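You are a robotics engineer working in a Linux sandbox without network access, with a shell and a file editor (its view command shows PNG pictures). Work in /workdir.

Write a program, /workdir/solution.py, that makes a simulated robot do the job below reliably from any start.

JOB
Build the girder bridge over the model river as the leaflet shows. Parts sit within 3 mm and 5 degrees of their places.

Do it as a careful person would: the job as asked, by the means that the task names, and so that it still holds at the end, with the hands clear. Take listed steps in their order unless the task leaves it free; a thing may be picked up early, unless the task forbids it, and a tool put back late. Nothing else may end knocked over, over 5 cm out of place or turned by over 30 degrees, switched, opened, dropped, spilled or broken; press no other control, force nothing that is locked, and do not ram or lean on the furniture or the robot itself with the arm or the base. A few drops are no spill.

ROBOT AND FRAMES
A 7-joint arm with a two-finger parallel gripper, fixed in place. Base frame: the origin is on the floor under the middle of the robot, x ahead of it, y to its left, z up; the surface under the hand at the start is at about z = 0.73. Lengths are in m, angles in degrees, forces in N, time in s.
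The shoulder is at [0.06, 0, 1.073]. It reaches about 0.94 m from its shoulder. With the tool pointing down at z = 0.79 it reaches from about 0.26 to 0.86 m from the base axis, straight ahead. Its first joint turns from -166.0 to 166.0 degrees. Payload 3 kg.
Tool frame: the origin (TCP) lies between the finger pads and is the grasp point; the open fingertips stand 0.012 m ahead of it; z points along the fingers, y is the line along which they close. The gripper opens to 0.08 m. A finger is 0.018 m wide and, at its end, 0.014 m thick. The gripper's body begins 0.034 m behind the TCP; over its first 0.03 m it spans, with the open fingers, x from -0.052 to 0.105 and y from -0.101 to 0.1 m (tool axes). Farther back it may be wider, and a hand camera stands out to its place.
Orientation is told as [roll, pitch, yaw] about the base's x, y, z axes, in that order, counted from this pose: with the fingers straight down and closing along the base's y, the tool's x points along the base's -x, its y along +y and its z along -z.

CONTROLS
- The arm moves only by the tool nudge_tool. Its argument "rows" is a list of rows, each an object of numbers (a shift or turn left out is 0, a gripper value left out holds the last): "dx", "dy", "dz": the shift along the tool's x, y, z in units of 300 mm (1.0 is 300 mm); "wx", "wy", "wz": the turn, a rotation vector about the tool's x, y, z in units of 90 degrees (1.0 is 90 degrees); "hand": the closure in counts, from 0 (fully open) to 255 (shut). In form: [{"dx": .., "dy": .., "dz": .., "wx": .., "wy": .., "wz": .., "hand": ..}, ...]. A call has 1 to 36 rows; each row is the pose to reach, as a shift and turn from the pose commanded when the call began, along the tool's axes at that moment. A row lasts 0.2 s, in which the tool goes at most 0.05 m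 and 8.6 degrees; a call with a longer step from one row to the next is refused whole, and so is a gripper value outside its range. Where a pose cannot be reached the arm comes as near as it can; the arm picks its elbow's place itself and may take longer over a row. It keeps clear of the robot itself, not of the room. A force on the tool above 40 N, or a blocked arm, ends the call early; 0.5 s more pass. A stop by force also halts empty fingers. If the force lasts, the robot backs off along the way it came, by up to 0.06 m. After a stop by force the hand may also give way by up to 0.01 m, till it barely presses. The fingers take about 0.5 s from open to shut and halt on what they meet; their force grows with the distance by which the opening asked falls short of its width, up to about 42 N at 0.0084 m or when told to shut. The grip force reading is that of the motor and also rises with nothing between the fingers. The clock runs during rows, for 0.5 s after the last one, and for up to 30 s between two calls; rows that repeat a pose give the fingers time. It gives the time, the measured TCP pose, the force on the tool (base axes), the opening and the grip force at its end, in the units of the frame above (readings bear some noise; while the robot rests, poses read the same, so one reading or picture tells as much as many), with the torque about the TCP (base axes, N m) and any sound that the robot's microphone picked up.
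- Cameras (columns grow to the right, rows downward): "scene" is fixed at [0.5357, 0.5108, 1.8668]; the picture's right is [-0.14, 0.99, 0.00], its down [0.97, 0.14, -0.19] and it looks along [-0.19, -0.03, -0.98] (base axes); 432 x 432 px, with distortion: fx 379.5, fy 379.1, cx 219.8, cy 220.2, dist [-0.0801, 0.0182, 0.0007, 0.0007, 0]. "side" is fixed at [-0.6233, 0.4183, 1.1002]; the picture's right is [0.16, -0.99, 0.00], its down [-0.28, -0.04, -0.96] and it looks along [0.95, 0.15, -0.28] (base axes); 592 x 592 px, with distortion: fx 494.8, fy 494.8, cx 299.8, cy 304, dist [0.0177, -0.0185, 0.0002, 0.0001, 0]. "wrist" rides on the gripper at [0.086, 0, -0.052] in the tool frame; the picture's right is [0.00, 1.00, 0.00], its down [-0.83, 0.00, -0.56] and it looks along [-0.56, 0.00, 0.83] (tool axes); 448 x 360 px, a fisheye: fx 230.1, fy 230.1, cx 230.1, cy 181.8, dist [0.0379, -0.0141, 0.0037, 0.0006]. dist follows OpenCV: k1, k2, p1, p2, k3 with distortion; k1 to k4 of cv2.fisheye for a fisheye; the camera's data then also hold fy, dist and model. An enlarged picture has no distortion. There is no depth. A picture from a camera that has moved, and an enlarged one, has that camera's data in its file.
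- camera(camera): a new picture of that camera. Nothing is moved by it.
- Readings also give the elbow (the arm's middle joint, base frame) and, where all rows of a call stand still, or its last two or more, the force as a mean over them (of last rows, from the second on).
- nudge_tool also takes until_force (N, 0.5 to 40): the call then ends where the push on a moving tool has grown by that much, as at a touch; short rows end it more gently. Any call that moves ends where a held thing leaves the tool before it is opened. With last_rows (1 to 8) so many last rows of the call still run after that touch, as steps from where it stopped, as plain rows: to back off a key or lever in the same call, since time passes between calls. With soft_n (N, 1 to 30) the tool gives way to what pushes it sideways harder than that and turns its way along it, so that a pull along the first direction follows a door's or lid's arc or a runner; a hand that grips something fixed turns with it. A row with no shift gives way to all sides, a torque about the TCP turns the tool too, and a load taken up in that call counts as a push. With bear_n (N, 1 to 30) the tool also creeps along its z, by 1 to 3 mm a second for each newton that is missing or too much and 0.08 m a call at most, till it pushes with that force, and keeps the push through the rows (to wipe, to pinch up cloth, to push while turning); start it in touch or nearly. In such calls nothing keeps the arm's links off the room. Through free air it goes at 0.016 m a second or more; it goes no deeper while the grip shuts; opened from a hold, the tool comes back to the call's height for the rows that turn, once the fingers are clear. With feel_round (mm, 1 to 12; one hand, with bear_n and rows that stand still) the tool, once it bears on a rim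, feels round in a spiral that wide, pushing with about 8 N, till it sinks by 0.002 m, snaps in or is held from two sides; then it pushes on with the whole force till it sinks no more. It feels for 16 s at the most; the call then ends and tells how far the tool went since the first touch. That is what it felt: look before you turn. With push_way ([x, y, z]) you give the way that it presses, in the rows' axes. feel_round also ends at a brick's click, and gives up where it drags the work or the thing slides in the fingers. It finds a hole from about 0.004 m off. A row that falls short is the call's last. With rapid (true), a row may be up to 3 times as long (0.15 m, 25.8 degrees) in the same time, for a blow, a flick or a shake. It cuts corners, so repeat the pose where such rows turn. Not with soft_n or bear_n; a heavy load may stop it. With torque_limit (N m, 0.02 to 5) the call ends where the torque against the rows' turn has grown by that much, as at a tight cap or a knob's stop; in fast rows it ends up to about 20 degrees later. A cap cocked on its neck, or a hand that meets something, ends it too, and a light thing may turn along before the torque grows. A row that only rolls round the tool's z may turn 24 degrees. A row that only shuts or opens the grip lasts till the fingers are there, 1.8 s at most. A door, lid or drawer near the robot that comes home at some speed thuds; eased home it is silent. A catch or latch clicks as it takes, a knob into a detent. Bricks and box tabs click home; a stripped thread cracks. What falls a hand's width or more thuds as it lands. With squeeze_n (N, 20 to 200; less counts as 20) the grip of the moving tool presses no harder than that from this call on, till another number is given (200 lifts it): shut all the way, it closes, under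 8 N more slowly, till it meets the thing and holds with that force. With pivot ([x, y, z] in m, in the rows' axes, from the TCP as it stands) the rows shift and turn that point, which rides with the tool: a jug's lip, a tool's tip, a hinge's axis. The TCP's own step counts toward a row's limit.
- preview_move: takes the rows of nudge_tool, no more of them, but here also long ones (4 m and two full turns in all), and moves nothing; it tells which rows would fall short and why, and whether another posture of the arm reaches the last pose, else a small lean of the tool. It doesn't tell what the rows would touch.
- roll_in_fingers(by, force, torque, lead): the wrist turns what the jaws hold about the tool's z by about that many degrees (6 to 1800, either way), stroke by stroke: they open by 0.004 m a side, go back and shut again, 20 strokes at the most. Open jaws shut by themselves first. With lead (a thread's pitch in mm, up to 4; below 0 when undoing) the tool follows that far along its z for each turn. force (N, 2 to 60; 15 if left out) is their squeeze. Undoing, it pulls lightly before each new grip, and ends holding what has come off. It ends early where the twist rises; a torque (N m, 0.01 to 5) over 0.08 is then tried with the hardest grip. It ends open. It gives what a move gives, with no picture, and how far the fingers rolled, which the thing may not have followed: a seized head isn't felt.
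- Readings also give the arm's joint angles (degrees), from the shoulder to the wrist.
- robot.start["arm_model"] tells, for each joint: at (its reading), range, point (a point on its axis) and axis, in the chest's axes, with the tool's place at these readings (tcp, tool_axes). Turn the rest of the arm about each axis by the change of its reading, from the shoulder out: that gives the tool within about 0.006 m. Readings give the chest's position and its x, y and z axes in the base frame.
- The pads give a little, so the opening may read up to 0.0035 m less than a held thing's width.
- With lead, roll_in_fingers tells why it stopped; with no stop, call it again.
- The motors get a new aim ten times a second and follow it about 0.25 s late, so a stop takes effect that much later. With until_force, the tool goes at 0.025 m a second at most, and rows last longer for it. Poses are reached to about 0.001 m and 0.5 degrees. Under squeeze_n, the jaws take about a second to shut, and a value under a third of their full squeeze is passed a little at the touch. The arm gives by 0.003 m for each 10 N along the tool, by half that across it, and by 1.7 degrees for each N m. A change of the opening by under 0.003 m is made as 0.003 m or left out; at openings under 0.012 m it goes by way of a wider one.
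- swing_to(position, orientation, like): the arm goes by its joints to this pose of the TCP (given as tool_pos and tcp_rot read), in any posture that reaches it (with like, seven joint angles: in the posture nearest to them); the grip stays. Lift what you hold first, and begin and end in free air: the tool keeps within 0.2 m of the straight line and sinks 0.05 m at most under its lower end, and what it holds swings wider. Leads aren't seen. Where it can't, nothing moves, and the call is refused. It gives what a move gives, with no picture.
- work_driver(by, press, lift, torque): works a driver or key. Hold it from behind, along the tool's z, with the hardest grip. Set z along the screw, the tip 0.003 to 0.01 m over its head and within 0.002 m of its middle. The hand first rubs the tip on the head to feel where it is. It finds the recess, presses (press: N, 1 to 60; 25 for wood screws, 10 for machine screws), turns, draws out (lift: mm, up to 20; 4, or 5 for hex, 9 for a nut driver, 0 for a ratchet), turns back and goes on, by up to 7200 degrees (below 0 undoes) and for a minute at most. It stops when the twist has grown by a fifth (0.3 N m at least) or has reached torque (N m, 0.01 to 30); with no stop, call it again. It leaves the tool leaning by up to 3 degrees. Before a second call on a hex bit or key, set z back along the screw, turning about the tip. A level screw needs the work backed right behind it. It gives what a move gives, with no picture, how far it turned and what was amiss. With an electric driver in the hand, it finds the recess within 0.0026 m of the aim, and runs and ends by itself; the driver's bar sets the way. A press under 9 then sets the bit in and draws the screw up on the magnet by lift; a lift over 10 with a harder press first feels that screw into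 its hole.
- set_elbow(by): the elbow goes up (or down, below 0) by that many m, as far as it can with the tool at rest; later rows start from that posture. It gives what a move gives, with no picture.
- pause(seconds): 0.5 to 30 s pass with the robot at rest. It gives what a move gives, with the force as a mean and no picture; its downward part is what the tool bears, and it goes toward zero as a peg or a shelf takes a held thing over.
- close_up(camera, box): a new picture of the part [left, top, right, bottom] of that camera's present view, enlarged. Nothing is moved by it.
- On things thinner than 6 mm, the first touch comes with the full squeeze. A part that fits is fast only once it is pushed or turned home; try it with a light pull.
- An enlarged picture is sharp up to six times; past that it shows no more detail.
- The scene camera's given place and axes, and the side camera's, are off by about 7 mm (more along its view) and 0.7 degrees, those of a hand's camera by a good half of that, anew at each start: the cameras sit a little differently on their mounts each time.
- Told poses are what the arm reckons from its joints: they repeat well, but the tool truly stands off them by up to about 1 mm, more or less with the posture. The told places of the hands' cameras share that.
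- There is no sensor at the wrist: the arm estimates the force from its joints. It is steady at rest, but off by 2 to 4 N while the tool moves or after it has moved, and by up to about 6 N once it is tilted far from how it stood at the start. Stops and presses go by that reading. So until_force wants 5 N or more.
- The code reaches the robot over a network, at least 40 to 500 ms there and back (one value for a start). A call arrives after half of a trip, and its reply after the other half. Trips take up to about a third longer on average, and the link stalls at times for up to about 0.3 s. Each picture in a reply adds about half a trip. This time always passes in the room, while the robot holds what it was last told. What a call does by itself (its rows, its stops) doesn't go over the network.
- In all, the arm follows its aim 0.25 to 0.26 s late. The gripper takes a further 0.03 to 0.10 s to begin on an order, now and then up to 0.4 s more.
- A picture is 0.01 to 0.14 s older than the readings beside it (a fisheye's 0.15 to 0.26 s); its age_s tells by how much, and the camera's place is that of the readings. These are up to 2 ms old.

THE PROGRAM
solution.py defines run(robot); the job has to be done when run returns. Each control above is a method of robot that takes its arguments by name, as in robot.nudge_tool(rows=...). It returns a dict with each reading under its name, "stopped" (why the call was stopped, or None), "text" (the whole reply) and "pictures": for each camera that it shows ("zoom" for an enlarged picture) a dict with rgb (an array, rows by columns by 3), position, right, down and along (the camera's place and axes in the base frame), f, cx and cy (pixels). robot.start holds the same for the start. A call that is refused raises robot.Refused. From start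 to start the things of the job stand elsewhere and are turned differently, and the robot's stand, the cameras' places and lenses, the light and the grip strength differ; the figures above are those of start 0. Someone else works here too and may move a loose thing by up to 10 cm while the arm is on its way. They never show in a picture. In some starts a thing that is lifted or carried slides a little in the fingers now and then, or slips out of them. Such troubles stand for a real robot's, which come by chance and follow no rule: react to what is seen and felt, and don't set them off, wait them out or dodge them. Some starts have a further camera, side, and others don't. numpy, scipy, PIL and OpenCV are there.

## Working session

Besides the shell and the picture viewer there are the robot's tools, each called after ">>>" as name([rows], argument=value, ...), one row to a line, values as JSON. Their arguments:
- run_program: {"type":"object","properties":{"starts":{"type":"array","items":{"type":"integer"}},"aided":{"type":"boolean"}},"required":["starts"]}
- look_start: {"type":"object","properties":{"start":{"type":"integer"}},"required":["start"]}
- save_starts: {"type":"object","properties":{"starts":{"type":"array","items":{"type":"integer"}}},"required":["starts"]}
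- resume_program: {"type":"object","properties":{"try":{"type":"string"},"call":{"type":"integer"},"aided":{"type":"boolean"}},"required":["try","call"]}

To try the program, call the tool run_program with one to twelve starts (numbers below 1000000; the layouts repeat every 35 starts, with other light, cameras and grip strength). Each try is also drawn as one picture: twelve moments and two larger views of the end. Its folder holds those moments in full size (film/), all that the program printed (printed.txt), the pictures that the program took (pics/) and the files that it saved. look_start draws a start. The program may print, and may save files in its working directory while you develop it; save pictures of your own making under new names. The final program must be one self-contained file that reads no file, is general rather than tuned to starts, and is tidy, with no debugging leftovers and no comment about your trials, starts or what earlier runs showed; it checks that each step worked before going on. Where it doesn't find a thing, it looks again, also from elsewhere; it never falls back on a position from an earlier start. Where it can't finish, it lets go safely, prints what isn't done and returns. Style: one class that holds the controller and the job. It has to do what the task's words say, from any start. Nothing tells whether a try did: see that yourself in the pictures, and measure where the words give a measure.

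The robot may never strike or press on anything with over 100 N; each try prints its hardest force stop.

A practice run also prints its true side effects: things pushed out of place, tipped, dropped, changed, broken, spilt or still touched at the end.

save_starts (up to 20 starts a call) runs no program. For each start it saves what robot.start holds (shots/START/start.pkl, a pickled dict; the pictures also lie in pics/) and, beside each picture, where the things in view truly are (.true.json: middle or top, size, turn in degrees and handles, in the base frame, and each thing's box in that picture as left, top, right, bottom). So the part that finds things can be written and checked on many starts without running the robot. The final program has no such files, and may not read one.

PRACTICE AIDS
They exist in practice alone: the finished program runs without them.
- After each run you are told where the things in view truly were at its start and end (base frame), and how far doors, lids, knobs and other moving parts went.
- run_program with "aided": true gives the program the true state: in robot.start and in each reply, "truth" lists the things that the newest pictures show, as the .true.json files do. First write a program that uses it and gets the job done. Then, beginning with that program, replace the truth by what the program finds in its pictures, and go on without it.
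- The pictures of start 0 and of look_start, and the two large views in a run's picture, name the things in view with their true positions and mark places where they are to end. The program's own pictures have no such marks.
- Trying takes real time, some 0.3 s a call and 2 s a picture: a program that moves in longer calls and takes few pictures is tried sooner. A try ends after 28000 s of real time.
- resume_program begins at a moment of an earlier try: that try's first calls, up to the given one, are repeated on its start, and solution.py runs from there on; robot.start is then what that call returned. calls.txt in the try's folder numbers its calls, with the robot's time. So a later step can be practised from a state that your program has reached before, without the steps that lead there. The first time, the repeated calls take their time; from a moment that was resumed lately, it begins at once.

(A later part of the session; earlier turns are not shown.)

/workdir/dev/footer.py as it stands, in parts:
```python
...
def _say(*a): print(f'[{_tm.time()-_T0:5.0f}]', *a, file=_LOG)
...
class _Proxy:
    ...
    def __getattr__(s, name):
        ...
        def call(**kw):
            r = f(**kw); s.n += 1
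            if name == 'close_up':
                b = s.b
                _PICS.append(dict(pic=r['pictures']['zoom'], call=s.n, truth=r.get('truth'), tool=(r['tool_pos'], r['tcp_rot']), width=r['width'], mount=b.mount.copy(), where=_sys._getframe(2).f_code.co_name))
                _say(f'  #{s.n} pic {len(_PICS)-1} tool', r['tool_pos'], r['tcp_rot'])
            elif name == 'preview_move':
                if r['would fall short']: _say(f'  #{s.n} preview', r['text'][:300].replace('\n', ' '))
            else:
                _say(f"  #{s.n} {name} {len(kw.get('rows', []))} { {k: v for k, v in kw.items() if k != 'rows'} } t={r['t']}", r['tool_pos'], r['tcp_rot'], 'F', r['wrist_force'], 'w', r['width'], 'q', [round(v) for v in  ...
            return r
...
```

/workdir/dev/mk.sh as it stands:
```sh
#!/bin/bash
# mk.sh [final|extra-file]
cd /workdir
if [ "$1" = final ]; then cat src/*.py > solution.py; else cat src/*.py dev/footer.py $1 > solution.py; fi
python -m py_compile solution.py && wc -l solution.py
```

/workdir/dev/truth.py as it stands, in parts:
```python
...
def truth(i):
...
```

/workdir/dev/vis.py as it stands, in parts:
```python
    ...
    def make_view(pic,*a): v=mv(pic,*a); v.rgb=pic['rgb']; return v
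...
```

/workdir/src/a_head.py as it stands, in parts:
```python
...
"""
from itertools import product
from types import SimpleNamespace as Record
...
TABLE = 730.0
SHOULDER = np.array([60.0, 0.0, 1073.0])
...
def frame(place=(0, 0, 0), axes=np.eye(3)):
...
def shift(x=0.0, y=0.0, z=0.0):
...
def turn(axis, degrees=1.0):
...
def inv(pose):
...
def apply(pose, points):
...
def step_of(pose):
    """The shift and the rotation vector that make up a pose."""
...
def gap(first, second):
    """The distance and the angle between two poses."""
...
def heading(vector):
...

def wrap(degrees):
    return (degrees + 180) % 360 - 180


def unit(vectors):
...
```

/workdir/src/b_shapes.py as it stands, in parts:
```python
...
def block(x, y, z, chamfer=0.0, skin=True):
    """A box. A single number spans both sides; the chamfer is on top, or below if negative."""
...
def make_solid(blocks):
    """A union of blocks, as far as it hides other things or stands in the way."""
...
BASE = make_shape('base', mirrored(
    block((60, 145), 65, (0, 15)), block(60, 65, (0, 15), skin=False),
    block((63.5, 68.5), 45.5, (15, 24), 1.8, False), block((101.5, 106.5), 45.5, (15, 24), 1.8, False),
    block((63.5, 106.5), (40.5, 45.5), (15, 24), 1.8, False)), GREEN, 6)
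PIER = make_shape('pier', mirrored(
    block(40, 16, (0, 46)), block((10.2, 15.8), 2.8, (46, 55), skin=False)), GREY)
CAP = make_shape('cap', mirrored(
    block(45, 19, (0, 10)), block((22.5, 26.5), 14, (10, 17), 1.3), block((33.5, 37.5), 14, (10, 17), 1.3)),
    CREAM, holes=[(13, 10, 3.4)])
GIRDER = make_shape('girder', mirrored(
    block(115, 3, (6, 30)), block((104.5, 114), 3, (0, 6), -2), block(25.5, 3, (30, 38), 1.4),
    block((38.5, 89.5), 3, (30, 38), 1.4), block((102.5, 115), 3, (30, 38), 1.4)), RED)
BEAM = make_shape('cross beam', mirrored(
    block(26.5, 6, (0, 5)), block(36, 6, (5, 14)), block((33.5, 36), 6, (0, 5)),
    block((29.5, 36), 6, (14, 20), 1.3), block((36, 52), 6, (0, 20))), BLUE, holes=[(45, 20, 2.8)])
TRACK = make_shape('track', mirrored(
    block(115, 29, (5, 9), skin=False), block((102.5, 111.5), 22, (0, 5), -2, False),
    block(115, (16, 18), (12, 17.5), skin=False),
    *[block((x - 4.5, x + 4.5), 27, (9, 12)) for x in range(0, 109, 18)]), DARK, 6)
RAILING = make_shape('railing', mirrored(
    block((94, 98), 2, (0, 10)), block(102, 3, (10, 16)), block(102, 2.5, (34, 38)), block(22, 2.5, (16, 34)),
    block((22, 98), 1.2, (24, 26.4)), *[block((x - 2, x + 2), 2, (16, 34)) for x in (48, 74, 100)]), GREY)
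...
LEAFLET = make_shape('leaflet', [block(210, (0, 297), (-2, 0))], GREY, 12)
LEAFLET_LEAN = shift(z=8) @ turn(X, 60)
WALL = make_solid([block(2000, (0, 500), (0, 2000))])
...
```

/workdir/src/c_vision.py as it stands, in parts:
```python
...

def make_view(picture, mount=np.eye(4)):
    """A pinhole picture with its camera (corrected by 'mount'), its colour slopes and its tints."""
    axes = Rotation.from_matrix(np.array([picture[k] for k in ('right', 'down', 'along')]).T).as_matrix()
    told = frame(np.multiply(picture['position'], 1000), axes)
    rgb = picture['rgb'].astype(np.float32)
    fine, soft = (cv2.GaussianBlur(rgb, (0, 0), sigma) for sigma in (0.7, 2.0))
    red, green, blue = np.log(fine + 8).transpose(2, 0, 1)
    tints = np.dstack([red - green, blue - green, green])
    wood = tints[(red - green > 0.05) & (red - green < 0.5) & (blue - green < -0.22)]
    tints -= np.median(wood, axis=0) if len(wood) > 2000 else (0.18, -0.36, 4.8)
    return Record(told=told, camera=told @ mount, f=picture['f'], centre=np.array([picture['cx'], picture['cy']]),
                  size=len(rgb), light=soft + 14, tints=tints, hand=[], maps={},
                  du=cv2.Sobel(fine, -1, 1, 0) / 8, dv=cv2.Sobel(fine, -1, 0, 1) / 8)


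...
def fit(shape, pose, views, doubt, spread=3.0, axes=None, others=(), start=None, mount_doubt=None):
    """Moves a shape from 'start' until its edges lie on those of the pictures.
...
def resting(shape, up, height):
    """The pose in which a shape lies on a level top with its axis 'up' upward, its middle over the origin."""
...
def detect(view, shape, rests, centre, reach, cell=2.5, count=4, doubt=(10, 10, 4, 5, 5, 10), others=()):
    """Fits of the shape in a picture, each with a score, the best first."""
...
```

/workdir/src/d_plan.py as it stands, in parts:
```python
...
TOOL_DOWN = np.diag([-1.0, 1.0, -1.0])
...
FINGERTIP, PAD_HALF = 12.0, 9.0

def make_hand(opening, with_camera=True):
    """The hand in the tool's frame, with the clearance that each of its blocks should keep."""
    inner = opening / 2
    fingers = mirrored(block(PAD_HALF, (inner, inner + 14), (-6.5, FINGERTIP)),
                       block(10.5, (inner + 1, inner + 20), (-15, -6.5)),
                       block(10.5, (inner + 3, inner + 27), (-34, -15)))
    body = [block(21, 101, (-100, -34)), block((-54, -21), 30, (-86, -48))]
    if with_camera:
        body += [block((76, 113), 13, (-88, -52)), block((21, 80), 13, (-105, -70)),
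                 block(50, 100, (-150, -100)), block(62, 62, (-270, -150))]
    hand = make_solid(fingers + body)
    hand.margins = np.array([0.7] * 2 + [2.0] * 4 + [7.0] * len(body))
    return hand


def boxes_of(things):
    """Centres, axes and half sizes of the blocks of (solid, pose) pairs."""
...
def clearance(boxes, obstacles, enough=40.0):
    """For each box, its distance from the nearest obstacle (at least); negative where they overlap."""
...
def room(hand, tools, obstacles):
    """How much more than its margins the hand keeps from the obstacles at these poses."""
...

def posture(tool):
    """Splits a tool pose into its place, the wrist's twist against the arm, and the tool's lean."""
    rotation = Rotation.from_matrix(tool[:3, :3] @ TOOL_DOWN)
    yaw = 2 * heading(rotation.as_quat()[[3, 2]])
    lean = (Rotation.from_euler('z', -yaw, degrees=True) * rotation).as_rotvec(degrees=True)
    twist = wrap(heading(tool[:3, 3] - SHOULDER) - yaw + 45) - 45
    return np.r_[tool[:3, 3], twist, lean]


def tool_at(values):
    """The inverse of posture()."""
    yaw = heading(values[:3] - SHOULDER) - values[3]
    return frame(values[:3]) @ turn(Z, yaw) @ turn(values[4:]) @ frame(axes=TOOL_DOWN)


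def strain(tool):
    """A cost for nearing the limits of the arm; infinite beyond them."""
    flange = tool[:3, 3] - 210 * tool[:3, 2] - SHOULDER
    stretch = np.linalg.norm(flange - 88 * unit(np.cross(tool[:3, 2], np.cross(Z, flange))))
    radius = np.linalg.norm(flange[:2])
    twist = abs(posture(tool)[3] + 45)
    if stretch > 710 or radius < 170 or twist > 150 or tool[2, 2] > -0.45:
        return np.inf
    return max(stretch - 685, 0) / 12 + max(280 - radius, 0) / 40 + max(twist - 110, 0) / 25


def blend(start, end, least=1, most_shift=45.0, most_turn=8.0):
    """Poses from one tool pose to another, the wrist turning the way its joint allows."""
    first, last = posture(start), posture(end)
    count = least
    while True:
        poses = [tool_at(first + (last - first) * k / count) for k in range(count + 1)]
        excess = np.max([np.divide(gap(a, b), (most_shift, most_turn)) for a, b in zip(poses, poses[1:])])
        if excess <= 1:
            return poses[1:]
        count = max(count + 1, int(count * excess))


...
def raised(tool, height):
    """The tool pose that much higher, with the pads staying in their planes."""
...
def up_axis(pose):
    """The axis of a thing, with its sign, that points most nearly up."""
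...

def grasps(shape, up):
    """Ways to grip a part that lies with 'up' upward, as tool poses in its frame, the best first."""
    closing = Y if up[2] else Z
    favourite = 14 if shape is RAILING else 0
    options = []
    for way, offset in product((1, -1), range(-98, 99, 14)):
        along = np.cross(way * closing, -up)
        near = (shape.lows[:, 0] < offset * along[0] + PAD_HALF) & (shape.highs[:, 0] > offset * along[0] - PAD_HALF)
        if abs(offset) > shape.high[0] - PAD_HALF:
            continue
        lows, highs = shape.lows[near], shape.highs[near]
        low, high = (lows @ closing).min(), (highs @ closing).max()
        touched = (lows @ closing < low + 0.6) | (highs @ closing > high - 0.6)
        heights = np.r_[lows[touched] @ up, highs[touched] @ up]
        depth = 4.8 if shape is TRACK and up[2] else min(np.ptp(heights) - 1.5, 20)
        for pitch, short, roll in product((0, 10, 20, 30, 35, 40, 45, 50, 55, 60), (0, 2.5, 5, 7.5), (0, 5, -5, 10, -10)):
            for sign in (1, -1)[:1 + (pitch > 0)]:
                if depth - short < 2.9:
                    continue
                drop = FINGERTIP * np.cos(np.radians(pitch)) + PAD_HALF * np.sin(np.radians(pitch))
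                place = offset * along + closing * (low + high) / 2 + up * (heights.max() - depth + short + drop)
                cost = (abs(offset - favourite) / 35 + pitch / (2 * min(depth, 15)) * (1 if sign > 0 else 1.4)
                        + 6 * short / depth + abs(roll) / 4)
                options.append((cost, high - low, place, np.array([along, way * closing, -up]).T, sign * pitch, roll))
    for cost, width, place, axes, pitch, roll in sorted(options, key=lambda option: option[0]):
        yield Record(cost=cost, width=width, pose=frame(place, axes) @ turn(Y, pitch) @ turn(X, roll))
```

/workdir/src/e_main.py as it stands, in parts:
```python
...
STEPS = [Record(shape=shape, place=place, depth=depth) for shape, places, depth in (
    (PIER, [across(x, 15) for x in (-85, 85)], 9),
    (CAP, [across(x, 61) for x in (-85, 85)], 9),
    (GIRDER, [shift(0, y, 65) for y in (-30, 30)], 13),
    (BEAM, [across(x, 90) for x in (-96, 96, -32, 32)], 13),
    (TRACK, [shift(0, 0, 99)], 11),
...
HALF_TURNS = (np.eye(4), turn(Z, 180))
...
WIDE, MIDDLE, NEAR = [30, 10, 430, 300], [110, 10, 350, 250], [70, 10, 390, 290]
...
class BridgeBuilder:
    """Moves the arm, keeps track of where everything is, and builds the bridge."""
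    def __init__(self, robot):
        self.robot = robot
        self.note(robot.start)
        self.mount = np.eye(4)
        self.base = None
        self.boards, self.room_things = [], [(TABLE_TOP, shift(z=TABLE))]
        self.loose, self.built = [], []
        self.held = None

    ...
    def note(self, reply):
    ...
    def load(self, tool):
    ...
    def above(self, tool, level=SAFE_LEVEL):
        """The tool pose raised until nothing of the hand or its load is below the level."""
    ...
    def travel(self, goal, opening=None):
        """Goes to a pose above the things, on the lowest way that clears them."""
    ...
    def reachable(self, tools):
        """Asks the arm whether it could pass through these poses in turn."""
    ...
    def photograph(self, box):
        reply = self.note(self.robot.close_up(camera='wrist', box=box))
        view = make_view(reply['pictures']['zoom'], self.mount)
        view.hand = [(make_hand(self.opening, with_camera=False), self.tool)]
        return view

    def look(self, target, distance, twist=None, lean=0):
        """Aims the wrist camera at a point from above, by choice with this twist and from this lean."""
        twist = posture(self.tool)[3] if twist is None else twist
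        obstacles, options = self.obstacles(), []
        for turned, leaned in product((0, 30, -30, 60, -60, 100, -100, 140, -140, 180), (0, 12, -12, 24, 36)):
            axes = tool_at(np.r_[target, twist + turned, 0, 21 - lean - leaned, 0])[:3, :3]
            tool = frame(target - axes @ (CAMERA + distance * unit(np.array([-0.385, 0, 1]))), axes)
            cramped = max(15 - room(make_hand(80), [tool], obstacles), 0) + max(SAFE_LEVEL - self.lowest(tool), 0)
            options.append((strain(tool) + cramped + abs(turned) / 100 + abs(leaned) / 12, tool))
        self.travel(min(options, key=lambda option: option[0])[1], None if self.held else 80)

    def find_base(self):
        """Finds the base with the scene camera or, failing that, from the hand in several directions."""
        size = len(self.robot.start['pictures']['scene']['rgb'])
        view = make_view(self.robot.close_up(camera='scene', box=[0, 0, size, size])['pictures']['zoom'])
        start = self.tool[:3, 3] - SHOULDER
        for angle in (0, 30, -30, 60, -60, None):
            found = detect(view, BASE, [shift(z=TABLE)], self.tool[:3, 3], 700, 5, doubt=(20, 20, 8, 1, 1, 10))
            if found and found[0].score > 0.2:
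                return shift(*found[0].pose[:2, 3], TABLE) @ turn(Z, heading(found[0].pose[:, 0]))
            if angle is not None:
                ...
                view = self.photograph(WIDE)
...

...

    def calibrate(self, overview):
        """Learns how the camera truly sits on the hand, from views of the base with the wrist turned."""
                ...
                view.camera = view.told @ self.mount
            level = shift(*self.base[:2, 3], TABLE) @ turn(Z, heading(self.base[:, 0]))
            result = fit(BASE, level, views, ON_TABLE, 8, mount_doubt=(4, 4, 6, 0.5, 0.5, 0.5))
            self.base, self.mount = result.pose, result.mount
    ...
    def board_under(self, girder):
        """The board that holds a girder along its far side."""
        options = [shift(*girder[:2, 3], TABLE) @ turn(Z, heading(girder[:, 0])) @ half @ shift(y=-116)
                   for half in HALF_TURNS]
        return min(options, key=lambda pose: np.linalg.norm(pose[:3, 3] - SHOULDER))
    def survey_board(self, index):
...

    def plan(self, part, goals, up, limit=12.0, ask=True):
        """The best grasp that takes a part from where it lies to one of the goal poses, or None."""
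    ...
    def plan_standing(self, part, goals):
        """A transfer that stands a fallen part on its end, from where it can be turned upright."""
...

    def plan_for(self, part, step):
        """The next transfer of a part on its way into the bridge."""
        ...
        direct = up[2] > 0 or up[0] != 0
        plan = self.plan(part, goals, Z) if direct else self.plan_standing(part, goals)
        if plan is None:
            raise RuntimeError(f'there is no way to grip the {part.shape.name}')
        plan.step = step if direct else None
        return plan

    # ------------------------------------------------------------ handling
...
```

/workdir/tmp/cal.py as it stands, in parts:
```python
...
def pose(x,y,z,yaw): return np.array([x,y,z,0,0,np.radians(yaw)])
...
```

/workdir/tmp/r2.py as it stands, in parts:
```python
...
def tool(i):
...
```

```bash
cd /workdir && python - <<'EOF'
p='src/e_main.py'; s=open(p).read()
a=s.index("    def find_base(self):"); b=s.index("    def calibrate(self, overview):")
new='''    def overlook(self, point, farthest):
        """A wide picture from high up, taken on the way from the shoulder to a point."""
        toward = (point - SHOULDER) * (1, 1, 0)
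        spot = SHOULDER + unit(toward) * min(max(np.linalg.norm(toward) - 20, 400), farthest)
        self.travel(self.above(tool_at(np.r_[spot, 0, 0, 8, 0]), TABLE + 330), 80)
        return self.photograph(WIDE)

    def find_base(self, view):
        """Finds the base in a picture or, failing that, from the hand in several directions."""
        ahead = self.tool[:3, 3] - SHOULDER
        for angle in (0, 30, -30, 60, -60, None):
            found = detect(view, BASE, [shift(z=TABLE)], self.tool[:3, 3], 700, 5, doubt=(20, 20, 8, 1, 1, 10))
            if found and found[0].score > 0.4:
                return levelled(found[0].pose)
            if angle is not None:
                view = self.overlook(SHOULDER + apply(turn(Z, angle), ahead), 300)
        raise RuntimeError('the base is nowhere to be seen')

    def find_leaflet(self, view):
        """The leaflet, which leans away from the robot, or None."""
        for found in detect(view, LEAFLET, [shift(z=TABLE) @ LEAFLET_LEAN], self.tool[:3, 3], 800, 8,
                            doubt=(30, 30, 15, 0.5, 0.5, 10)):
            if found.score > 0.3 and found.pose[:2, 1] @ (found.pose[:3, 3] - SHOULDER)[:2] > 0:
                return levelled(found.pose) @ LEAFLET_LEAN
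        return None

    def survey(self):
        """Finds the base, the leaflet, the boards, the wall and the parts."""
        size = len(self.robot.start['pictures']['scene']['rgb'])
        scene = make_view(self.robot.close_up(camera='scene', box=[0, 0, size, size])['pictures']['zoom'])
        leaflet = self.find_leaflet(scene)
        self.base = self.find_base(scene)
        overview = self.overlook(self.base[:3, 3], 600)
        self.base = self.find_base(overview)
        self.calibrate(overview)
        leaflet = self.find_leaflet(overview) if leaflet is None else leaflet
        if leaflet is not None:
            self.room_things.append((LEAFLET, fit(LEAFLET, leaflet, [overview], (15, 15, 1, 0.5, 0.5, 1.5), 15).pose))
        girders = detect(overview, GIRDER, [shift(z=TABLE + 8)], self.base[:3, 3], 600, 4, count=6)
        for girder in girders:
            if girder.score > 0.15 and all(gap(girder.pose, pose)[0] > 250 for pose in self.boards):
                self.boards.append(self.board_under(girder.pose))
        for index in np.argsort([-heading(pose[:3, 3] - SHOULDER) for pose in self.boards]):
            self.survey_board(index)

'''
s=s[:a]+new+s[b:]
s=s.replace("""            level = shift(*self.base[:2, 3], TABLE) @ turn(Z, heading(self.base[:, 0]))
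            result = fit(BASE, level, views,""","""            result = fit(BASE, levelled(self.base), views,""")
s=s.replace("""        level = shift(*self.base[:2, 3], TABLE) @ turn(Z, heading(self.base[:, 0]))
        result = fit(whole, level, [view],""","""        result = fit(whole, levelled(self.base), [view],""")
s=s.replace("""        options = [shift(*girder[:2, 3], TABLE) @ turn(Z, heading(girder[:, 0])) @ half @ shift(y=-116)
                   for half in HALF_TURNS]""","""        options = [levelled(girder) @ half @ shift(y=-116) for half in HALF_TURNS]""")
open(p,'w').write(s)
p='src/a_head.py'; s=open(p).read()
s=s.replace('''def wrap(degrees):''','''def levelled(pose):
    """The level pose on the table with the same place and heading."""
    return shift(*pose[:2, 3], TABLE) @ turn(Z, heading(pose[:, 0]))


def wrap(degrees):''')
open(p,'w').write(s)
EOF
cat > dev/offline.py <<'EOF'
import sys; sys.path.insert(0,'/workdir/dev')
from vis import *; from truth import truth
G=load(); globals().update({k:v for k,v in G.items() if not k.startswith('__')})
NAMES={'stone pier':(PIER,90),'pier cap':(CAP,90),'cross beam':(BEAM,90),'plate girder':(GIRDER,0),'bridge railing':(RAILING,0),'track deck':(TRACK,0),'river base':(BASE,0)}
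def true_pose(t):
    """approximate: tilt direction unknown"""
    sh,dy=NAMES[t['name']]; c=np.array(t['centre'])*1000
    up=Y if t['tilt']>60 else Z
    p=shift(*c[:2])@turn(Z,t['yaw']+dy)@resting(sh,up,0)
    p[2,3]+=c[2]-apply(p,sh.middle)[2]
    return sh,p
class Fake:
    Refused=ValueError
    def __init__(s,i): s.start=pickle.load(open(f'/workdir/shots/{i}/start.pkl','rb'))
def world(i):
    b=BridgeBuilder(Fake(i)); T=truth(i); b.reachable=lambda tools:True
    for t in T:
        if t['name']=='river base': b.base=levelled(true_pose(t)[1])
        elif t['name'] in NAMES:
            sh,p=true_pose(t); b.loose.append(Record(shape=sh,pose=p,tilt=t['tilt']))
            if sh is GIRDER: b.boards.append(b.board_under(p))
        elif 'leaflet' in t['name']:
            b.room_things.append((LEAFLET,shift(*np.array(t['centre'])*1000)@turn(Z,t['yaw'])@shift(0,-96.5,-133)@LEAFLET_LEAN))
    r=min(b.boards,key=lambda p:heading(p[:3,3]-SHOULDER))
    s=np.sign(r[:3,0]@(r[:3,3]-b.base[:3,3]))
    b.room_things.append((WALL,r@turn(Z,-90*s)@shift(0,270,0)))
    return b
def ps(p):
    return f'{p[:3,3].round(1)}{Rotation.from_matrix(p[:3,:3]).as_euler("xyz",degrees=True).round(0)}'
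if __name__=='__main__':
  for i in map(int,sys.argv[1:]) if sys.argv[1:] else range(35):
    b=world(i); out=[]; t0=time.time()
    for step in STEPS:
        for n in range(3):
            c=[p for p in b.loose if p.shape is step.shape]
            if not c: out.append('none'); b.built.append(step); break
            part=max(c,key=lambda part: part.pose[2, 2] - gap(part.pose, b.base @ step.place)[0] / 2000)
            try: plan=b.plan_for(part,step)
            except RuntimeError as e: out.append(f'FAIL:{step.shape.name}'); b.loose=[p for p in b.loose if p is not part]; b.built.append(step); break
            b.tool=plan.goal@plan.grasp
            pitch=np.degrees(np.arccos(-b.tool[2,2]))
            out.append(f'{step.shape.name[:2]}{"" if plan.step else "S"}:{plan.cost:.1f}'+(f'/p{pitch:.0f}' if pitch>1 else ''))
            if plan.step: b.loose=[p for p in b.loose if p is not part]; b.built.append(step); break
            part.pose=plan.goal
    print(i,' '.join(out),f'{time.time()-t0:.0f}s',flush=True)
EOF
timeout 550 python dev/offline.py
```

```text
0 pi:0.3 piS:2.1/p55 pi:1.5/p30 ca:0.2 ca:0.2 gi:0.3 gi:3.1/p35 cr:0.2 cr:0.2 cr:0.3 cr:0.1 tr:1.1 ra:0.4 ra:1.1/p10 186s
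1 pi:0.3 pi:0.0 ca:0.2 ca:0.2 gi:0.2 gi:0.4 cr:0.1 cr:0.3 cr:0.2 cr:0.4 tr:1.0 ra:0.2 ra:0.4 3s
2 pi:0.2 pi:0.1 ca:0.0 ca:5.0/p5 gi:0.9/p20 gi:3.5/p20 cr:0.2 cr:0.1 cr:0.1 cr:0.0 tr:0.9 ra:0.3 ra:0.7 6s
```

```bash
cd /workdir && python - <<'EOF'
p='src/d_plan.py'; s=open(p).read()
a=s.index("def posture(tool):"); b=s.index("def tool_at(values):")
s=s[:a]+'''def twist_of(tools):
    """The wrist's twist against the arm, for one tool pose or many."""
    axes = (tools[..., :3, :3] @ TOOL_DOWN).T
    yaw = heading((axes[0, 0] + axes[1, 1], axes[0, 1] - axes[1, 0]))
    return wrap(heading((tools[..., :3, 3] - SHOULDER).T) - yaw + 45).T - 45


def posture(tool):
    """Splits a tool pose into its place, the wrist's twist and the tool's lean."""
    upright = tool_at(np.r_[tool[:3, 3], twist_of(tool), 0, 0, 0])
    return np.r_[tool[:3, 3], twist_of(tool), TOOL_DOWN @ step_of(inv(upright) @ tool)[3:]]


'''+s[b:]
a=s.index("def strain(tool):"); b=s.index("def blend(")
s=s[:a]+'''def strain(tools):
    """A cost for nearing the limits of the arm; infinite beyond them."""
    way = tools[..., :3, 2]
    flange = tools[..., :3, 3] - 210 * way - SHOULDER
    stretch = np.linalg.norm(flange - 88 * unit(np.cross(way, np.cross(Z, flange))), axis=-1)
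    radius = np.linalg.norm(flange[..., :2], axis=-1)
    twist = abs(twist_of(tools) + 45)
    cost = np.maximum([(stretch - 685) / 12, (280 - radius) / 40, (twist - 110) / 25], 0).sum(0)
    return np.where((stretch > 710) | (radius < 170) | (twist > 150) | (way[..., 2] > -0.45), np.inf, cost)


'''+s[b:]
a=s.index("def grasps(shape, up):")
s=s[:a]+'''def grasps(shape, up):
    """Ways to grip a part that lies with 'up' upward: their costs, widths and tool poses in its frame."""
    closing = Y if up[2] else Z
    favourite = 14 if shape is RAILING else 0
    leans = [(pitch, roll, turn(Y, pitch) @ turn(X, roll))
             for pitch in (0, 10, -10, 20, -20, *range(30, 61, 5), *range(-60, -29, 5)) for roll in (0, 5, -5, 10, -10)]
    options = []
    for way, offset in product((1, -1), range(-98, 99, 14)):
        if abs(offset) > shape.high[0] - PAD_HALF:
            continue
        along = np.cross(way * closing, -up)
        axes = frame(axes=np.array([along, way * closing, -up]).T)
        near = (shape.lows[:, 0] < offset * along[0] + PAD_HALF) & (shape.highs[:, 0] > offset * along[0] - PAD_HALF)
        lows, highs = shape.lows[near], shape.highs[near]
        low, high = (lows @ closing).min(), (highs @ closing).max()
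        touched = (lows @ closing < low + 0.6) | (highs @ closing > high - 0.6)
        heights = np.r_[lows[touched] @ up, highs[touched] @ up]
        depth = 4.8 if shape is TRACK and up[2] else min(np.ptp(heights) - 1.5, 20)
        for (pitch, roll, lean), short in product(leans, np.arange(0, min(depth - 2.9, 8), 2.5)):
            drop = FINGERTIP * lean[2, 2] + PAD_HALF * abs(lean[2, 0])
            place = offset * along + closing * (low + high) / 2 + up * (heights.max() - depth + short + drop)
            cost = (abs(offset - favourite) / 35 + max(pitch, -1.4 * pitch) / (2 * min(depth, 15))
                    + 6 * short / depth + abs(roll) / 4)
            options.append((cost, high - low, frame(place) @ axes @ lean))
    return map(np.array, zip(*options))
'''
open(p,'w').write(s)

p='src/e_main.py'; s=open(p).read()
a=s.index("    def plan(self, part"); b=s.index("    def plan_for(self")
s=s[:a]+'''    def plans(self, part, goals, up, extras=0):
        """Grasps that take a part from where it lies to one of the goal poses, the best first."""
        around, elsewhere = self.obstacles(), self.obstacles(part)
        grasp_costs, widths, poses = grasps(part.shape, up)
        picks, drops = part.pose @ poses, np.array(goals)[:, None] @ poses
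        turning = abs(twist_of(picks) - twist_of(self.tool)) + abs(twist_of(picks) - twist_of(drops))
        costs = grasp_costs + strain(picks) + strain(drops) + turning / 600 + np.reshape(extras, (-1, 1))

        @cache
        def fingers_room(k):
            return max((min(room(make_hand(widths[k] + 2 * side), [picks[k], raised(picks[k], 40)], around), 0) - loss,
                        widths[k] + 2 * side) for side, loss in ((7, 0), (3.5, 0.3)))

        plans = []
        for index in np.argsort(costs, axis=None)[:600]:
            goal, k = divmod(index, len(poses))
            if costs[goal, k] > min([15] + [plan.cost + 0.7 for plan in plans]):
                break
            spare, opening = fingers_room(k)
            if spare > -3:
                tight = min(room(make_hand(widths[k] + 6), [drops[goal, k], raised(drops[goal, k], 40)], elsewhere), 0)
                if tight > -3:
                    plans.append(Record(cost=costs[goal, k] - spare - tight, goal=goals[goal], grasp=poses[k],
                                        width=widths[k], opening=opening))
        return sorted(plans, key=lambda plan: plan.cost)

    def plans_to_stand(self, part, goals):
        """Grasps that stand a fallen part on its end, from where it can be turned upright."""
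        obstacles, lying = self.obstacles(part), part.pose
        spots = [apply(board, np.array([x, y, 8])) for board in self.boards for x in (-70, 0, 70) for y in (-110, -50, 10)]
        post = make_solid([block(25, 25, (3, 100))])
        spots.sort(key=lambda spot: np.linalg.norm(spot - lying[:3, 3]) / 20
                   - clearance(boxes_of([(post, frame(spot))]), obstacles, 80).min())
        stands = [shift(*spot[:2]) @ turn(Z, angle) @ resting(part.shape, end, spot[2])
                  for spot, end, angle in product(spots[:2], (X, -X), range(0, 360, 45))]
        onward = []
        for part.pose in stands:
            onward.append(min((plan.cost for plan in self.plans(part, goals, Z)), default=np.inf))
        part.pose = lying
        return self.plans(part, stands, up_axis(lying), onward)

'''+s[b:]
s=s.replace("""        plan = self.plan(part, goals, Z) if direct else self.plan_standing(part, goals)
        if plan is None:
            raise RuntimeError(f'there is no way to grip the {part.shape.name}')
        plan.step = step if direct else None
        return plan
""","""        for plan in (self.plans(part, goals, Z) if direct else self.plans_to_stand(part, goals))[:8]:
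            pick, drop = part.pose @ plan.grasp, plan.goal @ plan.grasp
            if self.reachable([raised(pick, 80), pick, raised(pick, 120), raised(drop, 50), drop]):
                plan.step = step if direct else None
                return plan
        raise RuntimeError(f'there is no way to grip the {part.shape.name}')
""")
s=s.replace("posture(self.tool)[3]","twist_of(self.tool)")
open(p,'w').write(s)
p='src/a_head.py'; s=open(p).read()
s=s.replace("from itertools import product","from functools import cache\nfrom itertools import product")
open(p,'w').write(s)
p='src/d_plan.py'; s=open(p).read()
s=s.replace("def make_hand(","@cache\ndef make_hand(")
open(p,'w').write(s)
EOF
cat > tmp/t1.py <<'EOF'
import sys; sys.path.insert(0,'dev')
from offline import *
rng=np.random.default_rng(0)
for k in range(3):
    v=np.r_[400,100,800,rng.uniform(-190,100),rng.uniform(-40,40,2),0]; print(v,posture(tool_at(v)))
T=np.array([[tool_at(np.r_[400,100,800,rng.uniform(-190,100),rng.uniform(-40,40,2),0]) for _ in range(3)] for _ in range(2)])
print(twist_of(T),[twist_of(t) for t in T[1]],strain(T))
EOF
python tmp/t1.py; timeout 550 python dev/offline.py
```

```text
[400.   100.   800.    -5.28 -18.42 -36.72   0.  ] [400.   100.   800.    -5.28 -18.42 -36.72   0.  ]
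[ 400.    100.    800.   -185.21   25.06   33.02    0.  ] [ 400.    100.    800.   -185.21   25.06   33.02    0.  ]
[400.   100.   800.   -14.08  18.36   3.49   0.  ] [400.   100.   800.   -14.08  18.36   3.49  -0.  ]
[[  81.17   58.65 -139.06]
 [-103.08 -153.96  -11.54]] [np.float64(-103.0835517441584), np.float64(-153.95784981512645), np.float64(-11.538317670436385)] [[0.69 0.   0.  ]
 [0.   0.   0.  ]]
0 pi:0.3 piS:3.5/p55 pi:1.5/p30 ca:0.2 ca:0.2 gi:0.3 gi:3.1/p35 cr:0.2 cr:0.2 cr:0.3 cr:0.1 tr:1.1 ra:0.4 ra:1.1/p10 8s
1 pi:0.3 pi:0.0 ca:0.2 ca:0.2 gi:0.2 gi:0.4 cr:0.1 cr:0.3 cr:0.2 cr:0.4 tr:1.0 ra:0.2 ra:0.4 1s
2 pi:0.2 pi:0.1 ca:0.0 ca:5.0/p5 gi:0.9/p20 gi:3.5/p20 cr:0.2 cr:0.1 cr:0.1 cr:0.0 tr:0.9 ra:0.3 ra:0.7 2s
3 pi:0.3 FAIL:pier ca:0.8 ca:0.2 gi:1.1/p20 gi:0.3 cr:0.1 cr:0.0 cr:0.3 FAIL:cross beam tr:1.0 ra:0.1 ra:0.3 5s
4 pi:0.3 pi:0.3 ca:0.3 ca:0.3 gi:0.4 gi:0.6/p10 cr:0.1 cr:0.3 cr:0.3 cr:0.3 tr:1.0 ra:0.3 ra:0.1 1s
5 pi:0.2 pi:0.1 ca:0.8 ca:0.1 gi:0.3 gi:0.7/p10 cr:0.1 cr:0.2 cr:0.2 cr:0.7 tr:1.0 ra:0.3 ra:0.3 1s
6 pi:0.3 pi:0.1 ca:0.2 ca:0.1 gi:0.2 gi:0.4 cr:0.1 cr:0.3 cr:0.2 cr:0.2 tr:1.1 ra:0.2 ra:0.4 1s
7 pi:0.3 pi:0.2 ca:0.3 ca:0.1 gi:2.9/p20 gi:2.4/p20 cr:0.3 cr:0.1 cr:0.2 cr:0.3 tr:1.1 ra:0.3 ra:0.2 1s
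8 pi:0.2 pi:0.2 ca:0.1 ca:0.2 gi:0.1 gi:0.3 cr:0.6 FAIL:cross beam cr:0.0 cr:0.1 tr:0.9 ra:0.1 ra:0.3 2s
9 pi:0.3 pi:0.2 ca:0.2 ca:0.5 gi:1.1/p20 gi:2.3/p20 cr:0.2 cr:0.1 cr:0.3 cr:0.2 tr:1.0 ra:0.3 ra:0.2 1s
10 pi:0.0 pi:0.2 ca:1.0 ca:0.0 gi:0.2 gi:0.1 cr:0.2 cr:1.0/p10 cr:0.1 cr:0.1 tr:1.1 ra:0.1 ra:0.1 1s
11 pi:0.3 pi:0.2 ca:0.2 ca:0.1 gi:0.2 gi:0.1 cr:0.5 cr:0.3 cr:0.2 cr:0.3 tr:1.0 ra:0.3 ra:0.1 1s
12 pi:0.3 pi:0.2 ca:1.0 ca:0.1 gi:0.2 gi:0.2 cr:0.3 cr:0.2 cr:0.1 cr:0.3 tr:1.0 ra:0.2 ra:0.2 1s
13 pi:0.2 pi:0.0 ca:0.1 ca:0.2 gi:0.2 gi:0.3 cr:0.1 cr:0.0 cr:0.3 cr:0.3 tr:1.0 ra:0.2 ra:0.3 1s
14 pi:0.4 pi:1.2/p20 ca:0.2 ca:0.2 gi:0.2 gi:2.8/p30 FAIL:cross beam cr:0.2 cr:0.2 cr:0.2 tr:1.0 ra:0.3 ra:0.7/p10 2s
15 pi:0.3 pi:0.1 ca:0.1 ca:0.1 gi:1.6/p20 gi:0.3 cr:0.2 cr:0.1 cr:0.2 cr:0.2 tr:0.9 ra:0.3 ra:0.3 1s
16 pi:0.2 pi:0.3 ca:0.3 ca:0.1 gi:0.2 gi:0.3 cr:0.2 cr:0.1 cr:0.2 cr:0.3 tr:1.1 ra:0.2 ra:0.1 1s
17 pi:0.2 pi:0.4 ca:0.1 ca:0.1 gi:2.8/p20 gi:0.1 cr:0.2 cr:0.6 cr:0.0 cr:0.1 tr:1.1 ra:0.5/p10 ra:0.1 1s
18 pi:0.7/p10 pi:0.3 ca:0.2 ca:0.2 gi:1.1/p20 gi:0.3 cr:0.1 cr:0.2 cr:0.2 cr:0.1 tr:1.0 ra:0.2 ra:0.3 1s
19 pi:0.2 pi:0.1 ca:0.1 ca:0.0 gi:0.2 gi:0.1 cr:0.1 cr:0.1 cr:0.1 cr:0.2 tr:6.3/p10 ra:0.3 ra:0.1 1s
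20 pi:0.2 pi:0.6 ca:0.1 ca:0.3 gi:0.3 gi:1.8/p20 cr:0.1 cr:0.2 cr:0.2 cr:0.3 tr:0.9 ra:0.1 ra:0.5 1s
21 pi:0.5 piS:6.0/p40 pi:1.6/p30 ca:0.9 ca:0.1 gi:0.2 gi:3.3/p30 cr:0.2 cr:0.1 cr:0.1 cr:0.2 tr:1.0 ra:0.1 ra:0.9/p10 5s
22 pi:0.3 pi:0.2 ca:0.0 ca:0.5 gi:1.1/p20 gi:0.4 cr:1.4 cr:0.3 cr:0.2 cr:0.9/p10 tr:1.1 ra:0.2 ra:0.4 1s
23 pi:0.3 pi:0.2 ca:0.2 ca:0.1 gi:1.2/p20 gi:3.2/p30 cr:0.2 cr:0.2 cr:0.2 cr:0.6/p10 tr:1.0 ra:0.4 ra:0.7/p10 1s
24 pi:0.2 pi:0.4 ca:1.6/p10 ca:0.3 gi:3.1/p20 gi:1.8/p20 cr:0.2 cr:0.2 cr:0.2 cr:0.0 tr:1.0 ra:0.7/p10 ra:0.2 1s
25 pi:0.2 pi:0.2 ca:0.2 ca:0.3 gi:0.3 gi:0.8/p10 cr:0.4 cr:0.1 cr:0.2 cr:0.4 tr:1.0 ra:0.3 ra:0.3 1s
26 pi:0.1 pi:0.0 ca:3.8 ca:1.0 gi:0.3 gi:1.8/p20 cr:0.4 cr:0.2 cr:0.2 cr:0.2 tr:1.0 ra:0.3 ra:0.3 1s
27 pi:0.2 piS:3.6/p60 pi:1.6/p30 ca:0.2 ca:0.4 gi:0.2 gi:1.7/p20 cr:0.1 cr:0.2 cr:0.2 cr:0.1 tr:1.0 ra:0.3 ra:0.3 7s
28 pi:0.1 pi:0.0 ca:0.4 ca:0.2 gi:0.1 gi:0.2 cr:0.2 cr:0.2 cr:0.1 cr:0.2 tr:1.1 ra:0.3 ra:0.2 1s
29 pi:0.1 pi:0.1 ca:0.2 ca:0.1 gi:0.1 gi:0.1 cr:0.2 cr:0.1 cr:0.3 cr:0.2 tr:1.3 ra:0.1 ra:0.1 1s
30 pi:0.3 pi:0.1 ca:0.1 ca:0.2 gi:0.2 gi:0.2 cr:0.2 cr:0.3 cr:0.0 cr:0.2 tr:1.0 ra:0.4 ra:0.2 1s
31 pi:0.2 pi:0.1 ca:0.3 ca:0.1 gi:0.2 gi:1.2/p20 cr:0.2 cr:0.3 cr:0.4 FAIL:cross beam tr:1.0 ra:0.1 ra:0.1 6s
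32 pi:0.2 pi:0.3 ca:0.3 ca:0.1 gi:0.2 gi:0.7/p10 cr:0.2 cr:0.3 cr:0.3 cr:0.1 tr:1.0 ra:0.3 ra:0.2 1s
33 pi:0.3 pi:0.0 ca:0.1 ca:0.2 gi:0.1 gi:0.4 cr:0.2 cr:0.1 cr:0.1 cr:0.2 tr:1.0 ra:0.3 ra:0.4 1s
34 pi:0.4 piS:3.9/p50 pi:1.7/p30 ca:0.2 ca:0.3 gi:1.7/p20 gi:1.4/p20 cr:0.2 cr:3.6 cr:0.1 cr:0.1 tr:1.0 ra:0.1 ra:0.1 4s/workdir/dev/offline.py:41: RuntimeWarning: invalid value encountered in arccos
  pitch=np.degrees(np.arccos(-b.tool[2,2]))
```

```bash
cd /workdir && dev/mk.sh
```

```text
1158 solution.py
```

>>> run_program(starts=[1], aided=true)

```text
start 1: the program ran to its end; ended at 0 s after 1 calls; force stops 0; side effects: none; picture: runs/009_start1/film.png
truly, at the start (base frame, m): river base middle [0.442, 0.447, 0.742], turned -138.0 degrees; stone pier middle [0.218, 0.664, 0.765], turned 135.0 degrees; pier cap middle [0.141, 0.592, 0.746], turned -46.0 degrees; plate girder middle [0.315, 0.72, 0.757], turned -46.0 degrees; cross beam middle [0.155, 0.746, 0.747], turned 24.0 degrees; cross beam middle [0.248, 0.527, 0.748], turned -19.0 degrees; bridge railing middle [0.285, 0.691, 0.758], turned -46.0 degrees; stone pier middle [0.631, 0.039, 0.765], turned 170.0 degrees; pier cap middle [0.609, 0.128, 0.746], turned -48.0 degrees; plate girder middle [0.749, 0.292, 0.757], turned -48.0 degrees; cross beam middle [0.528, 0.252, 0.748], turned -171.0 degrees; cross beam middle [0.457, 0.215, 0.746], turned -105.0 degrees; bridge railing middle [0.718, 0.264, 0.758], turned -48.0 degrees; track deck middle [0.669, 0.221, 0.747], turned -48.0 degrees; bridge parts board middle [0.232, 0.639, 0.743], turned -46.0 degrees
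truly, at the end (base frame, m): river base middle [0.442, 0.447, 0.742], turned -138.0 degrees; stone pier middle [0.218, 0.664, 0.765], turned 135.0 degrees; pier cap middle [0.141, 0.592, 0.746], turned -46.0 degrees; plate girder middle [0.315, 0.72, 0.757], turned -46.0 degrees; cross beam middle [0.155, 0.746, 0.747], turned 24.0 degrees; cross beam middle [0.248, 0.527, 0.748], turned -19.0 degrees; bridge railing middle [0.285, 0.691, 0.758], turned -46.0 degrees; stone pier middle [0.631, 0.039, 0.765], turned 170.0 degrees; pier cap middle [0.609, 0.128, 0.746], turned -48.0 degrees; plate girder middle [0.749, 0.292, 0.757], turned -48.0 degrees; cross beam middle [0.528, 0.252, 0.748], turned -171.0 degrees; cross beam middle [0.457, 0.215, 0.746], turned -105.0 degrees; bridge railing middle [0.718, 0.264, 0.758], turned -48.0 degrees; track deck middle [0.669, 0.221, 0.747], turned -48.0 degrees; bridge parts board middle [0.232, 0.639, 0.743], turned -46.0 degrees
b, *a, **k)
  File "solution.py", line 799, in survey
    scene = make_view(self.robot.close_up(camera='scene', box=[0, 0, size, size])['pictures']['zoom'])
                      ~~~~~~~~~~~~~~~~~~~^^^^^^^^^^^^^^^^^^^^^^^^^^^^^^^^^^^^^^^^
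  File "solution.py", line 1112, in call
    _PICS.append(dict(pic=r['pictures']['zoom'], call=s.n, truth=r.get('truth'), tool=(r['tool_pos'], r['tcp_rot']), width=r['width'], mount=b.mount.copy(), where=_sys._getframe(2).f_code.co_name))
                                                                                       ~^^^^^^^^^^^^
KeyError: 'tool_pos'
```

```bash
cd /workdir && cat > tmp/t2.py <<'EOF'
import sys; sys.path.insert(0,'dev')
from offline import *
for st in (35,37,38):
    S=pickle.load(open(f'runs/008_start{st}/shots.pkl','rb'))
    for s in S[1:]:
        v=make_view(s['pic']); print(st,step_of(inv(frame(s['p']*1000,s['R']))@v.told), s['pic']['position'],s['pic']['right'])
for i in range(6):
    s=Fake(i).start; b=BridgeBuilder(Fake(i)); p=s['pictures']['wrist']; print(i,step_of(inv(b.tool)@make_view(p).told), list(s.keys()) if i==0 else '', {k:v for k,v in p.items() if k!='rgb'} if i==0 else '')
EOF
python tmp/t2.py; cat runs/009_start1/calls.txt; ls runs/009_start1 runs/009_start1/pics; cat dev/explib.py | head -60
```

```text
35 [ 87.01   0.26 -52.12 -26.83 -26.75  87.06] [0.36 0.44 1.13] [-0.83  0.56 -0.  ]
35 [ 87.05   0.21 -52.   -26.83 -26.74  87.06] [0.36 0.44 1.13] [-0.83  0.56 -0.  ]
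35 [ 86.65   0.58 -52.8  -26.86 -26.77  87.11] [0.03 0.62 1.13] [-1.   -0.05  0.  ]
35 [ 86.75   0.48 -52.76 -26.87 -26.76  87.12] [0.03 0.62 1.13] [-1.   -0.05  0.  ]
35 [ 87.08   0.09 -52.07 -26.84 -26.81  87.11] [0.5  0.23 1.13] [-0.46  0.89  0.  ]
35 [ 87.16   0.13 -52.04 -26.84 -26.82  87.11] [0.5  0.23 1.13] [-0.46  0.89  0.  ]
37 [ 86.     0.54 -52.4  -26.83 -26.8   87.17] [0.49 0.45 1.13] [-0.73  0.69 -0.  ]
37 [ 85.89   0.47 -52.33 -26.82 -26.81  87.17] [0.49 0.45 1.13] [-0.73  0.69 -0.  ]
37 [ 86.14   0.24 -52.77 -26.71 -26.81  87.09] [0.24 0.59 1.13] [-0.96  0.29 -0.  ]
37 [ 86.11   0.14 -52.79 -26.72 -26.8   87.1 ] [0.24 0.59 1.13] [-0.96  0.29 -0.  ]
37 [ 86.15   0.47 -52.34 -26.78 -26.8   87.14] [0.64 0.21 1.13] [-0.34  0.94 -0.  ]
37 [ 86.19   0.47 -52.43 -26.78 -26.81  87.13] [0.64 0.21 1.13] [-0.34  0.94 -0.  ]
38 [ 86.95  -0.46 -52.33 -26.89 -26.71  87.17] [0.43 0.45 1.13] [-0.77  0.63  0.  ]
38 [ 86.95  -0.46 -52.33 -26.9  -26.72  87.18] [0.43 0.45 1.13] [-0.77  0.64  0.  ]
38 [ 86.96  -0.43 -52.24 -26.87 -26.76  87.12] [0.14 0.61 1.13] [-0.99  0.13  0.  ]
38 [ 86.98  -0.33 -52.24 -26.88 -26.77  87.13] [0.14 0.61 1.13] [-0.99  0.13  0.  ]
38 [ 86.38  -0.4  -52.35 -26.78 -26.74  87.02] [0.62 0.18 1.13] [-0.31  0.95  0.  ]
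38 [ 86.44  -0.28 -52.33 -26.78 -26.74  87.  ] [0.62 0.18 1.13] [-0.31  0.95  0.  ]
0 [ 85.81  -0.4  -52.55 -26.72 -26.75  87.07] ['stopped', 'text', 't', 'tool_pos', 'tcp_rot', 'wrist_force', 'torque', 'width', 'finger_force', 'joint angles', 'elbow', 'chest position', 'chest axes', 'pictures', 'arm_model'] {'position': array([0.29, 0.41, 1.09]), 'right': array([-0.,  1., -0.]), 'down': array([0.83, 0.  , 0.56]), 'along': array([ 0.56,  0.  , -0.83]), 'f': 230.1, 'cx': 230.1, 'cy': 181.8, 'fy': 230.1, 'dist': array([ 0.04, -0.01,  0.  ,  0.  ]), 'model': 'fisheye', 'age_s': 0.259}
1 [ 85.8    0.1  -52.3  -26.76 -26.88  87.08]  
2 [ 86.2   -0.35 -52.5  -26.72 -26.82  87.16]  
3 [ 86.9   -0.5  -52.6  -26.72 -26.83  87.12]  
4 [ 86.8   -0.4  -52.2  -26.68 -26.87  87.09]  
5 [ 86.8   -0.1  -52.3  -26.79 -26.81  87.03]  
1 0.1 s close_up
runs/009_start1:
calls.txt
film
film.png
log.pkl
log.txt
pics
printed.txt
solution.py

runs/009_start1/pics:
000_scene.json
000_scene.png
000_side.json
000_side.png
000_wrist.json
000_wrist.png
001_zoom.json
001_zoom.png
import numpy as np, pickle, time, os
from scipy.spatial.transform import Rotation as Rot
R0=np.diag([-1.,1.,-1.])
def ori(yaw,pitch=0,roll=0): return Rot.from_euler('xyz',[roll,pitch,yaw],degrees=True).as_matrix()@R0
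class Arm:
    def __init__(s,robot):
        s.r=robot; s.take(robot.start); s.shots=[]; s.cp=s.p.copy(); s.cR=s.R.copy()
    def take(s,r):
        s.last=r; s.p=np.array(r['tool_pos']); s.R=Rot.from_euler('xyz',r['tcp_rot'],degrees=True).as_matrix()@R0
        return r
    def move(s,p,R,hand=None,step=0.04,turn=8,hold=0,**kw):
        p=np.array(p,float)
        while True:
            d=s.cR.T@(p-s.cp); w=Rot.from_matrix(s.cR.T@R).as_rotvec(degrees=True)
            n=max(1,int(np.ceil(max(np.linalg.norm(d)/step,np.linalg.norm(w)/turn))))
            m=min(n,36-hold); rows=[]
            for k in list(range(1,m+1))+[m]*hold:
                a=d*k/n/0.3; b=w*k/n/90
                row=dict(dx=a[0],dy=a[1],dz=a[2],wx=b[0],wy=b[1],wz=b[2])
                if hand is not None: row['hand']=hand
                rows.append({k:float(v) for k,v in row.items()})
            t=time.time(); r=s.take(s.r.nudge_tool(rows=rows,**kw)); s.dt=time.time()-t
            s.cp=s.cp+s.cR@d*m/n; s.cR=s.cR@Rot.from_rotvec(w*m/n,degrees=True).as_matrix()
            if r['stopped']: s.cp=s.p.copy(); s.cR=s.R.copy(); print('STOP',r['stopped']); return r
            if m==n: return r
    def swing(s,p,R,like=None):
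        e=Rot.from_matrix(R@R0).as_euler('xyz',degrees=True)
        kw={} if like is None else dict(like=like)
        r=s.take(s.r.swing_to(position=[float(v) for v in p],orientation=[float(v) for v in e],**kw)); s.cp=np.array(p,float); s.cR=R.copy(); return r
    def keep(s,pic,tag):
        s.shots.append(dict(tag=tag,pic=pic,p=s.p.copy(),R=s.R.copy(),width=s.last['width'],q=s.last['joint angles']))
    def wrist(s,tag=''):
        r=s.r.camera(camera='wrist'); s.wp=r['pictures']['wrist']; s.keep(s.wp,tag); return s.wp
    def px(s,X):
        c=s.wp; M=np.array([c['right'],c['down'],c['along']]); v=M@(np.array(X)-c['position'])
        rr=np.hypot(v[0],v[1]); th=np.arctan2(rr,v[2]); k=c['dist']; td=th*(1+k[0]*th**2+k[1]*th**4+k[2]*th**6+k[3]*th**8)
        return np.array([c['cx']+c['f']*td*v[0]/rr,c['cy']+c['fy']*td*v[1]/rr])
    def zoom(s,box,tag='',cam='wrist'):
        r=s.r.close_up(camera=cam,box=[int(v) for v in box]); s.keep(r['pictures']['zoom'],tag); return r
    def zoom_at(s,X,half,tag=''):
        u=s.px(X); return s.zoom([max(0,u[0]-half),max(0,u[1]-half*.8),min(448,u[0]+half),min(360,u[1]+half*.8)],tag)
    def look_at(s,X,yaw,dist,pitch=0):
        R=Rot.from_euler('z',yaw,degrees=True).as_matrix()@ori(0,pitch)
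        cam=np.array([.086,0,-.052]); al=np.array([-.5610,0,.8278])
        p=np.array(X)-R@(cam+al*dist); return p,R
    def save(s): pickle.dump(s.shots,open('shots.pkl','wb'))
    def side(s,X,half,tag,cam='side'):
        c=s.r.start['pictures'][cam]; M=np.array([c['right'],c['down'],c['along']]); v=M@(np.array(X)-c['position'])
        u=np.array([c['cx'],c['cy']])+c['f']*v[:2]/v[2]; h=half*c['f']/v[2]
        n=c['rgb'].shape[0]
        return s.zoom([max(0,u[0]-h),max(0,u[1]-h),min(n,u[0]+h),min(n,u[1]+h)],tag,cam)
    def info(s,tag):
        r=s.last; print(tag,r['t'],r['tool_pos'],r['tcp_rot'],'F',r['wrist_force'],'w',r['width'],r['finger_force'],r['stopped'],'err',((s.p-s.cp)*1000).round(1),Rot.from_matrix(s.R@s.cR.T).as_rotvec(degrees=True).round(2))
```

```bash
cd /workdir && python - <<'EOF'
p='src/c_vision.py'; s=open(p).read()
s=s.replace('''def make_view(picture, mount=np.eye(4)):
    """A pinhole picture with its camera (corrected by 'mount'), its colour slopes and its tints."""
    axes = Rotation.from_matrix(np.array([picture[k] for k in ('right', 'down', 'along')]).T).as_matrix()
    told = frame(np.multiply(picture['position'], 1000), axes)
''','''def camera_of(picture):
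    axes = Rotation.from_matrix(np.array([picture[k] for k in ('right', 'down', 'along')]).T).as_matrix()
    return frame(np.multiply(picture['position'], 1000), axes)


def make_view(picture, mount=np.eye(4)):
    """A pinhole picture with its camera (corrected by 'mount'), its colour slopes and its tints."""
    told = camera_of(picture)
''')
open(p,'w').write(s)
p='src/e_main.py'; s=open(p).read()
s=s.replace('''        self.mount = np.eye(4)
''','''        self.camera_on_hand = inv(self.tool) @ camera_of(robot.start['pictures']['wrist'])
        self.mount = np.eye(4)
''')
s=s.replace('''        reply = self.note(self.robot.close_up(camera='wrist', box=box))
        view = make_view(reply['pictures']['zoom'], self.mount)
''','''        view = make_view(self.robot.close_up(camera='wrist', box=box)['pictures']['zoom'], self.mount)
        self.tool = view.told @ inv(self.camera_on_hand)
''')
open(p,'w').write(s)
p='dev/footer.py'; s=open(p).read()
s=s.replace("""tool=(r['tool_pos'], r['tcp_rot']), width=r['width'],""","""tool=camera_of(r['pictures']['zoom']) @ inv(b.camera_on_hand), width=b.opening,""")
s=s.replace("""_say(f'  #{s.n} pic {len(_PICS)-1} tool', r['tool_pos'], r['tcp_rot'])""","""_say(f'  #{s.n} pic {len(_PICS)-1} creep', step_of(inv(b.tool) @ _PICS[-1]['tool']) if kw['camera'] == 'wrist' else '')""")
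open(p,'w').write(s)
EOF
dev/mk.sh
```

```text
1163 solution.py
```

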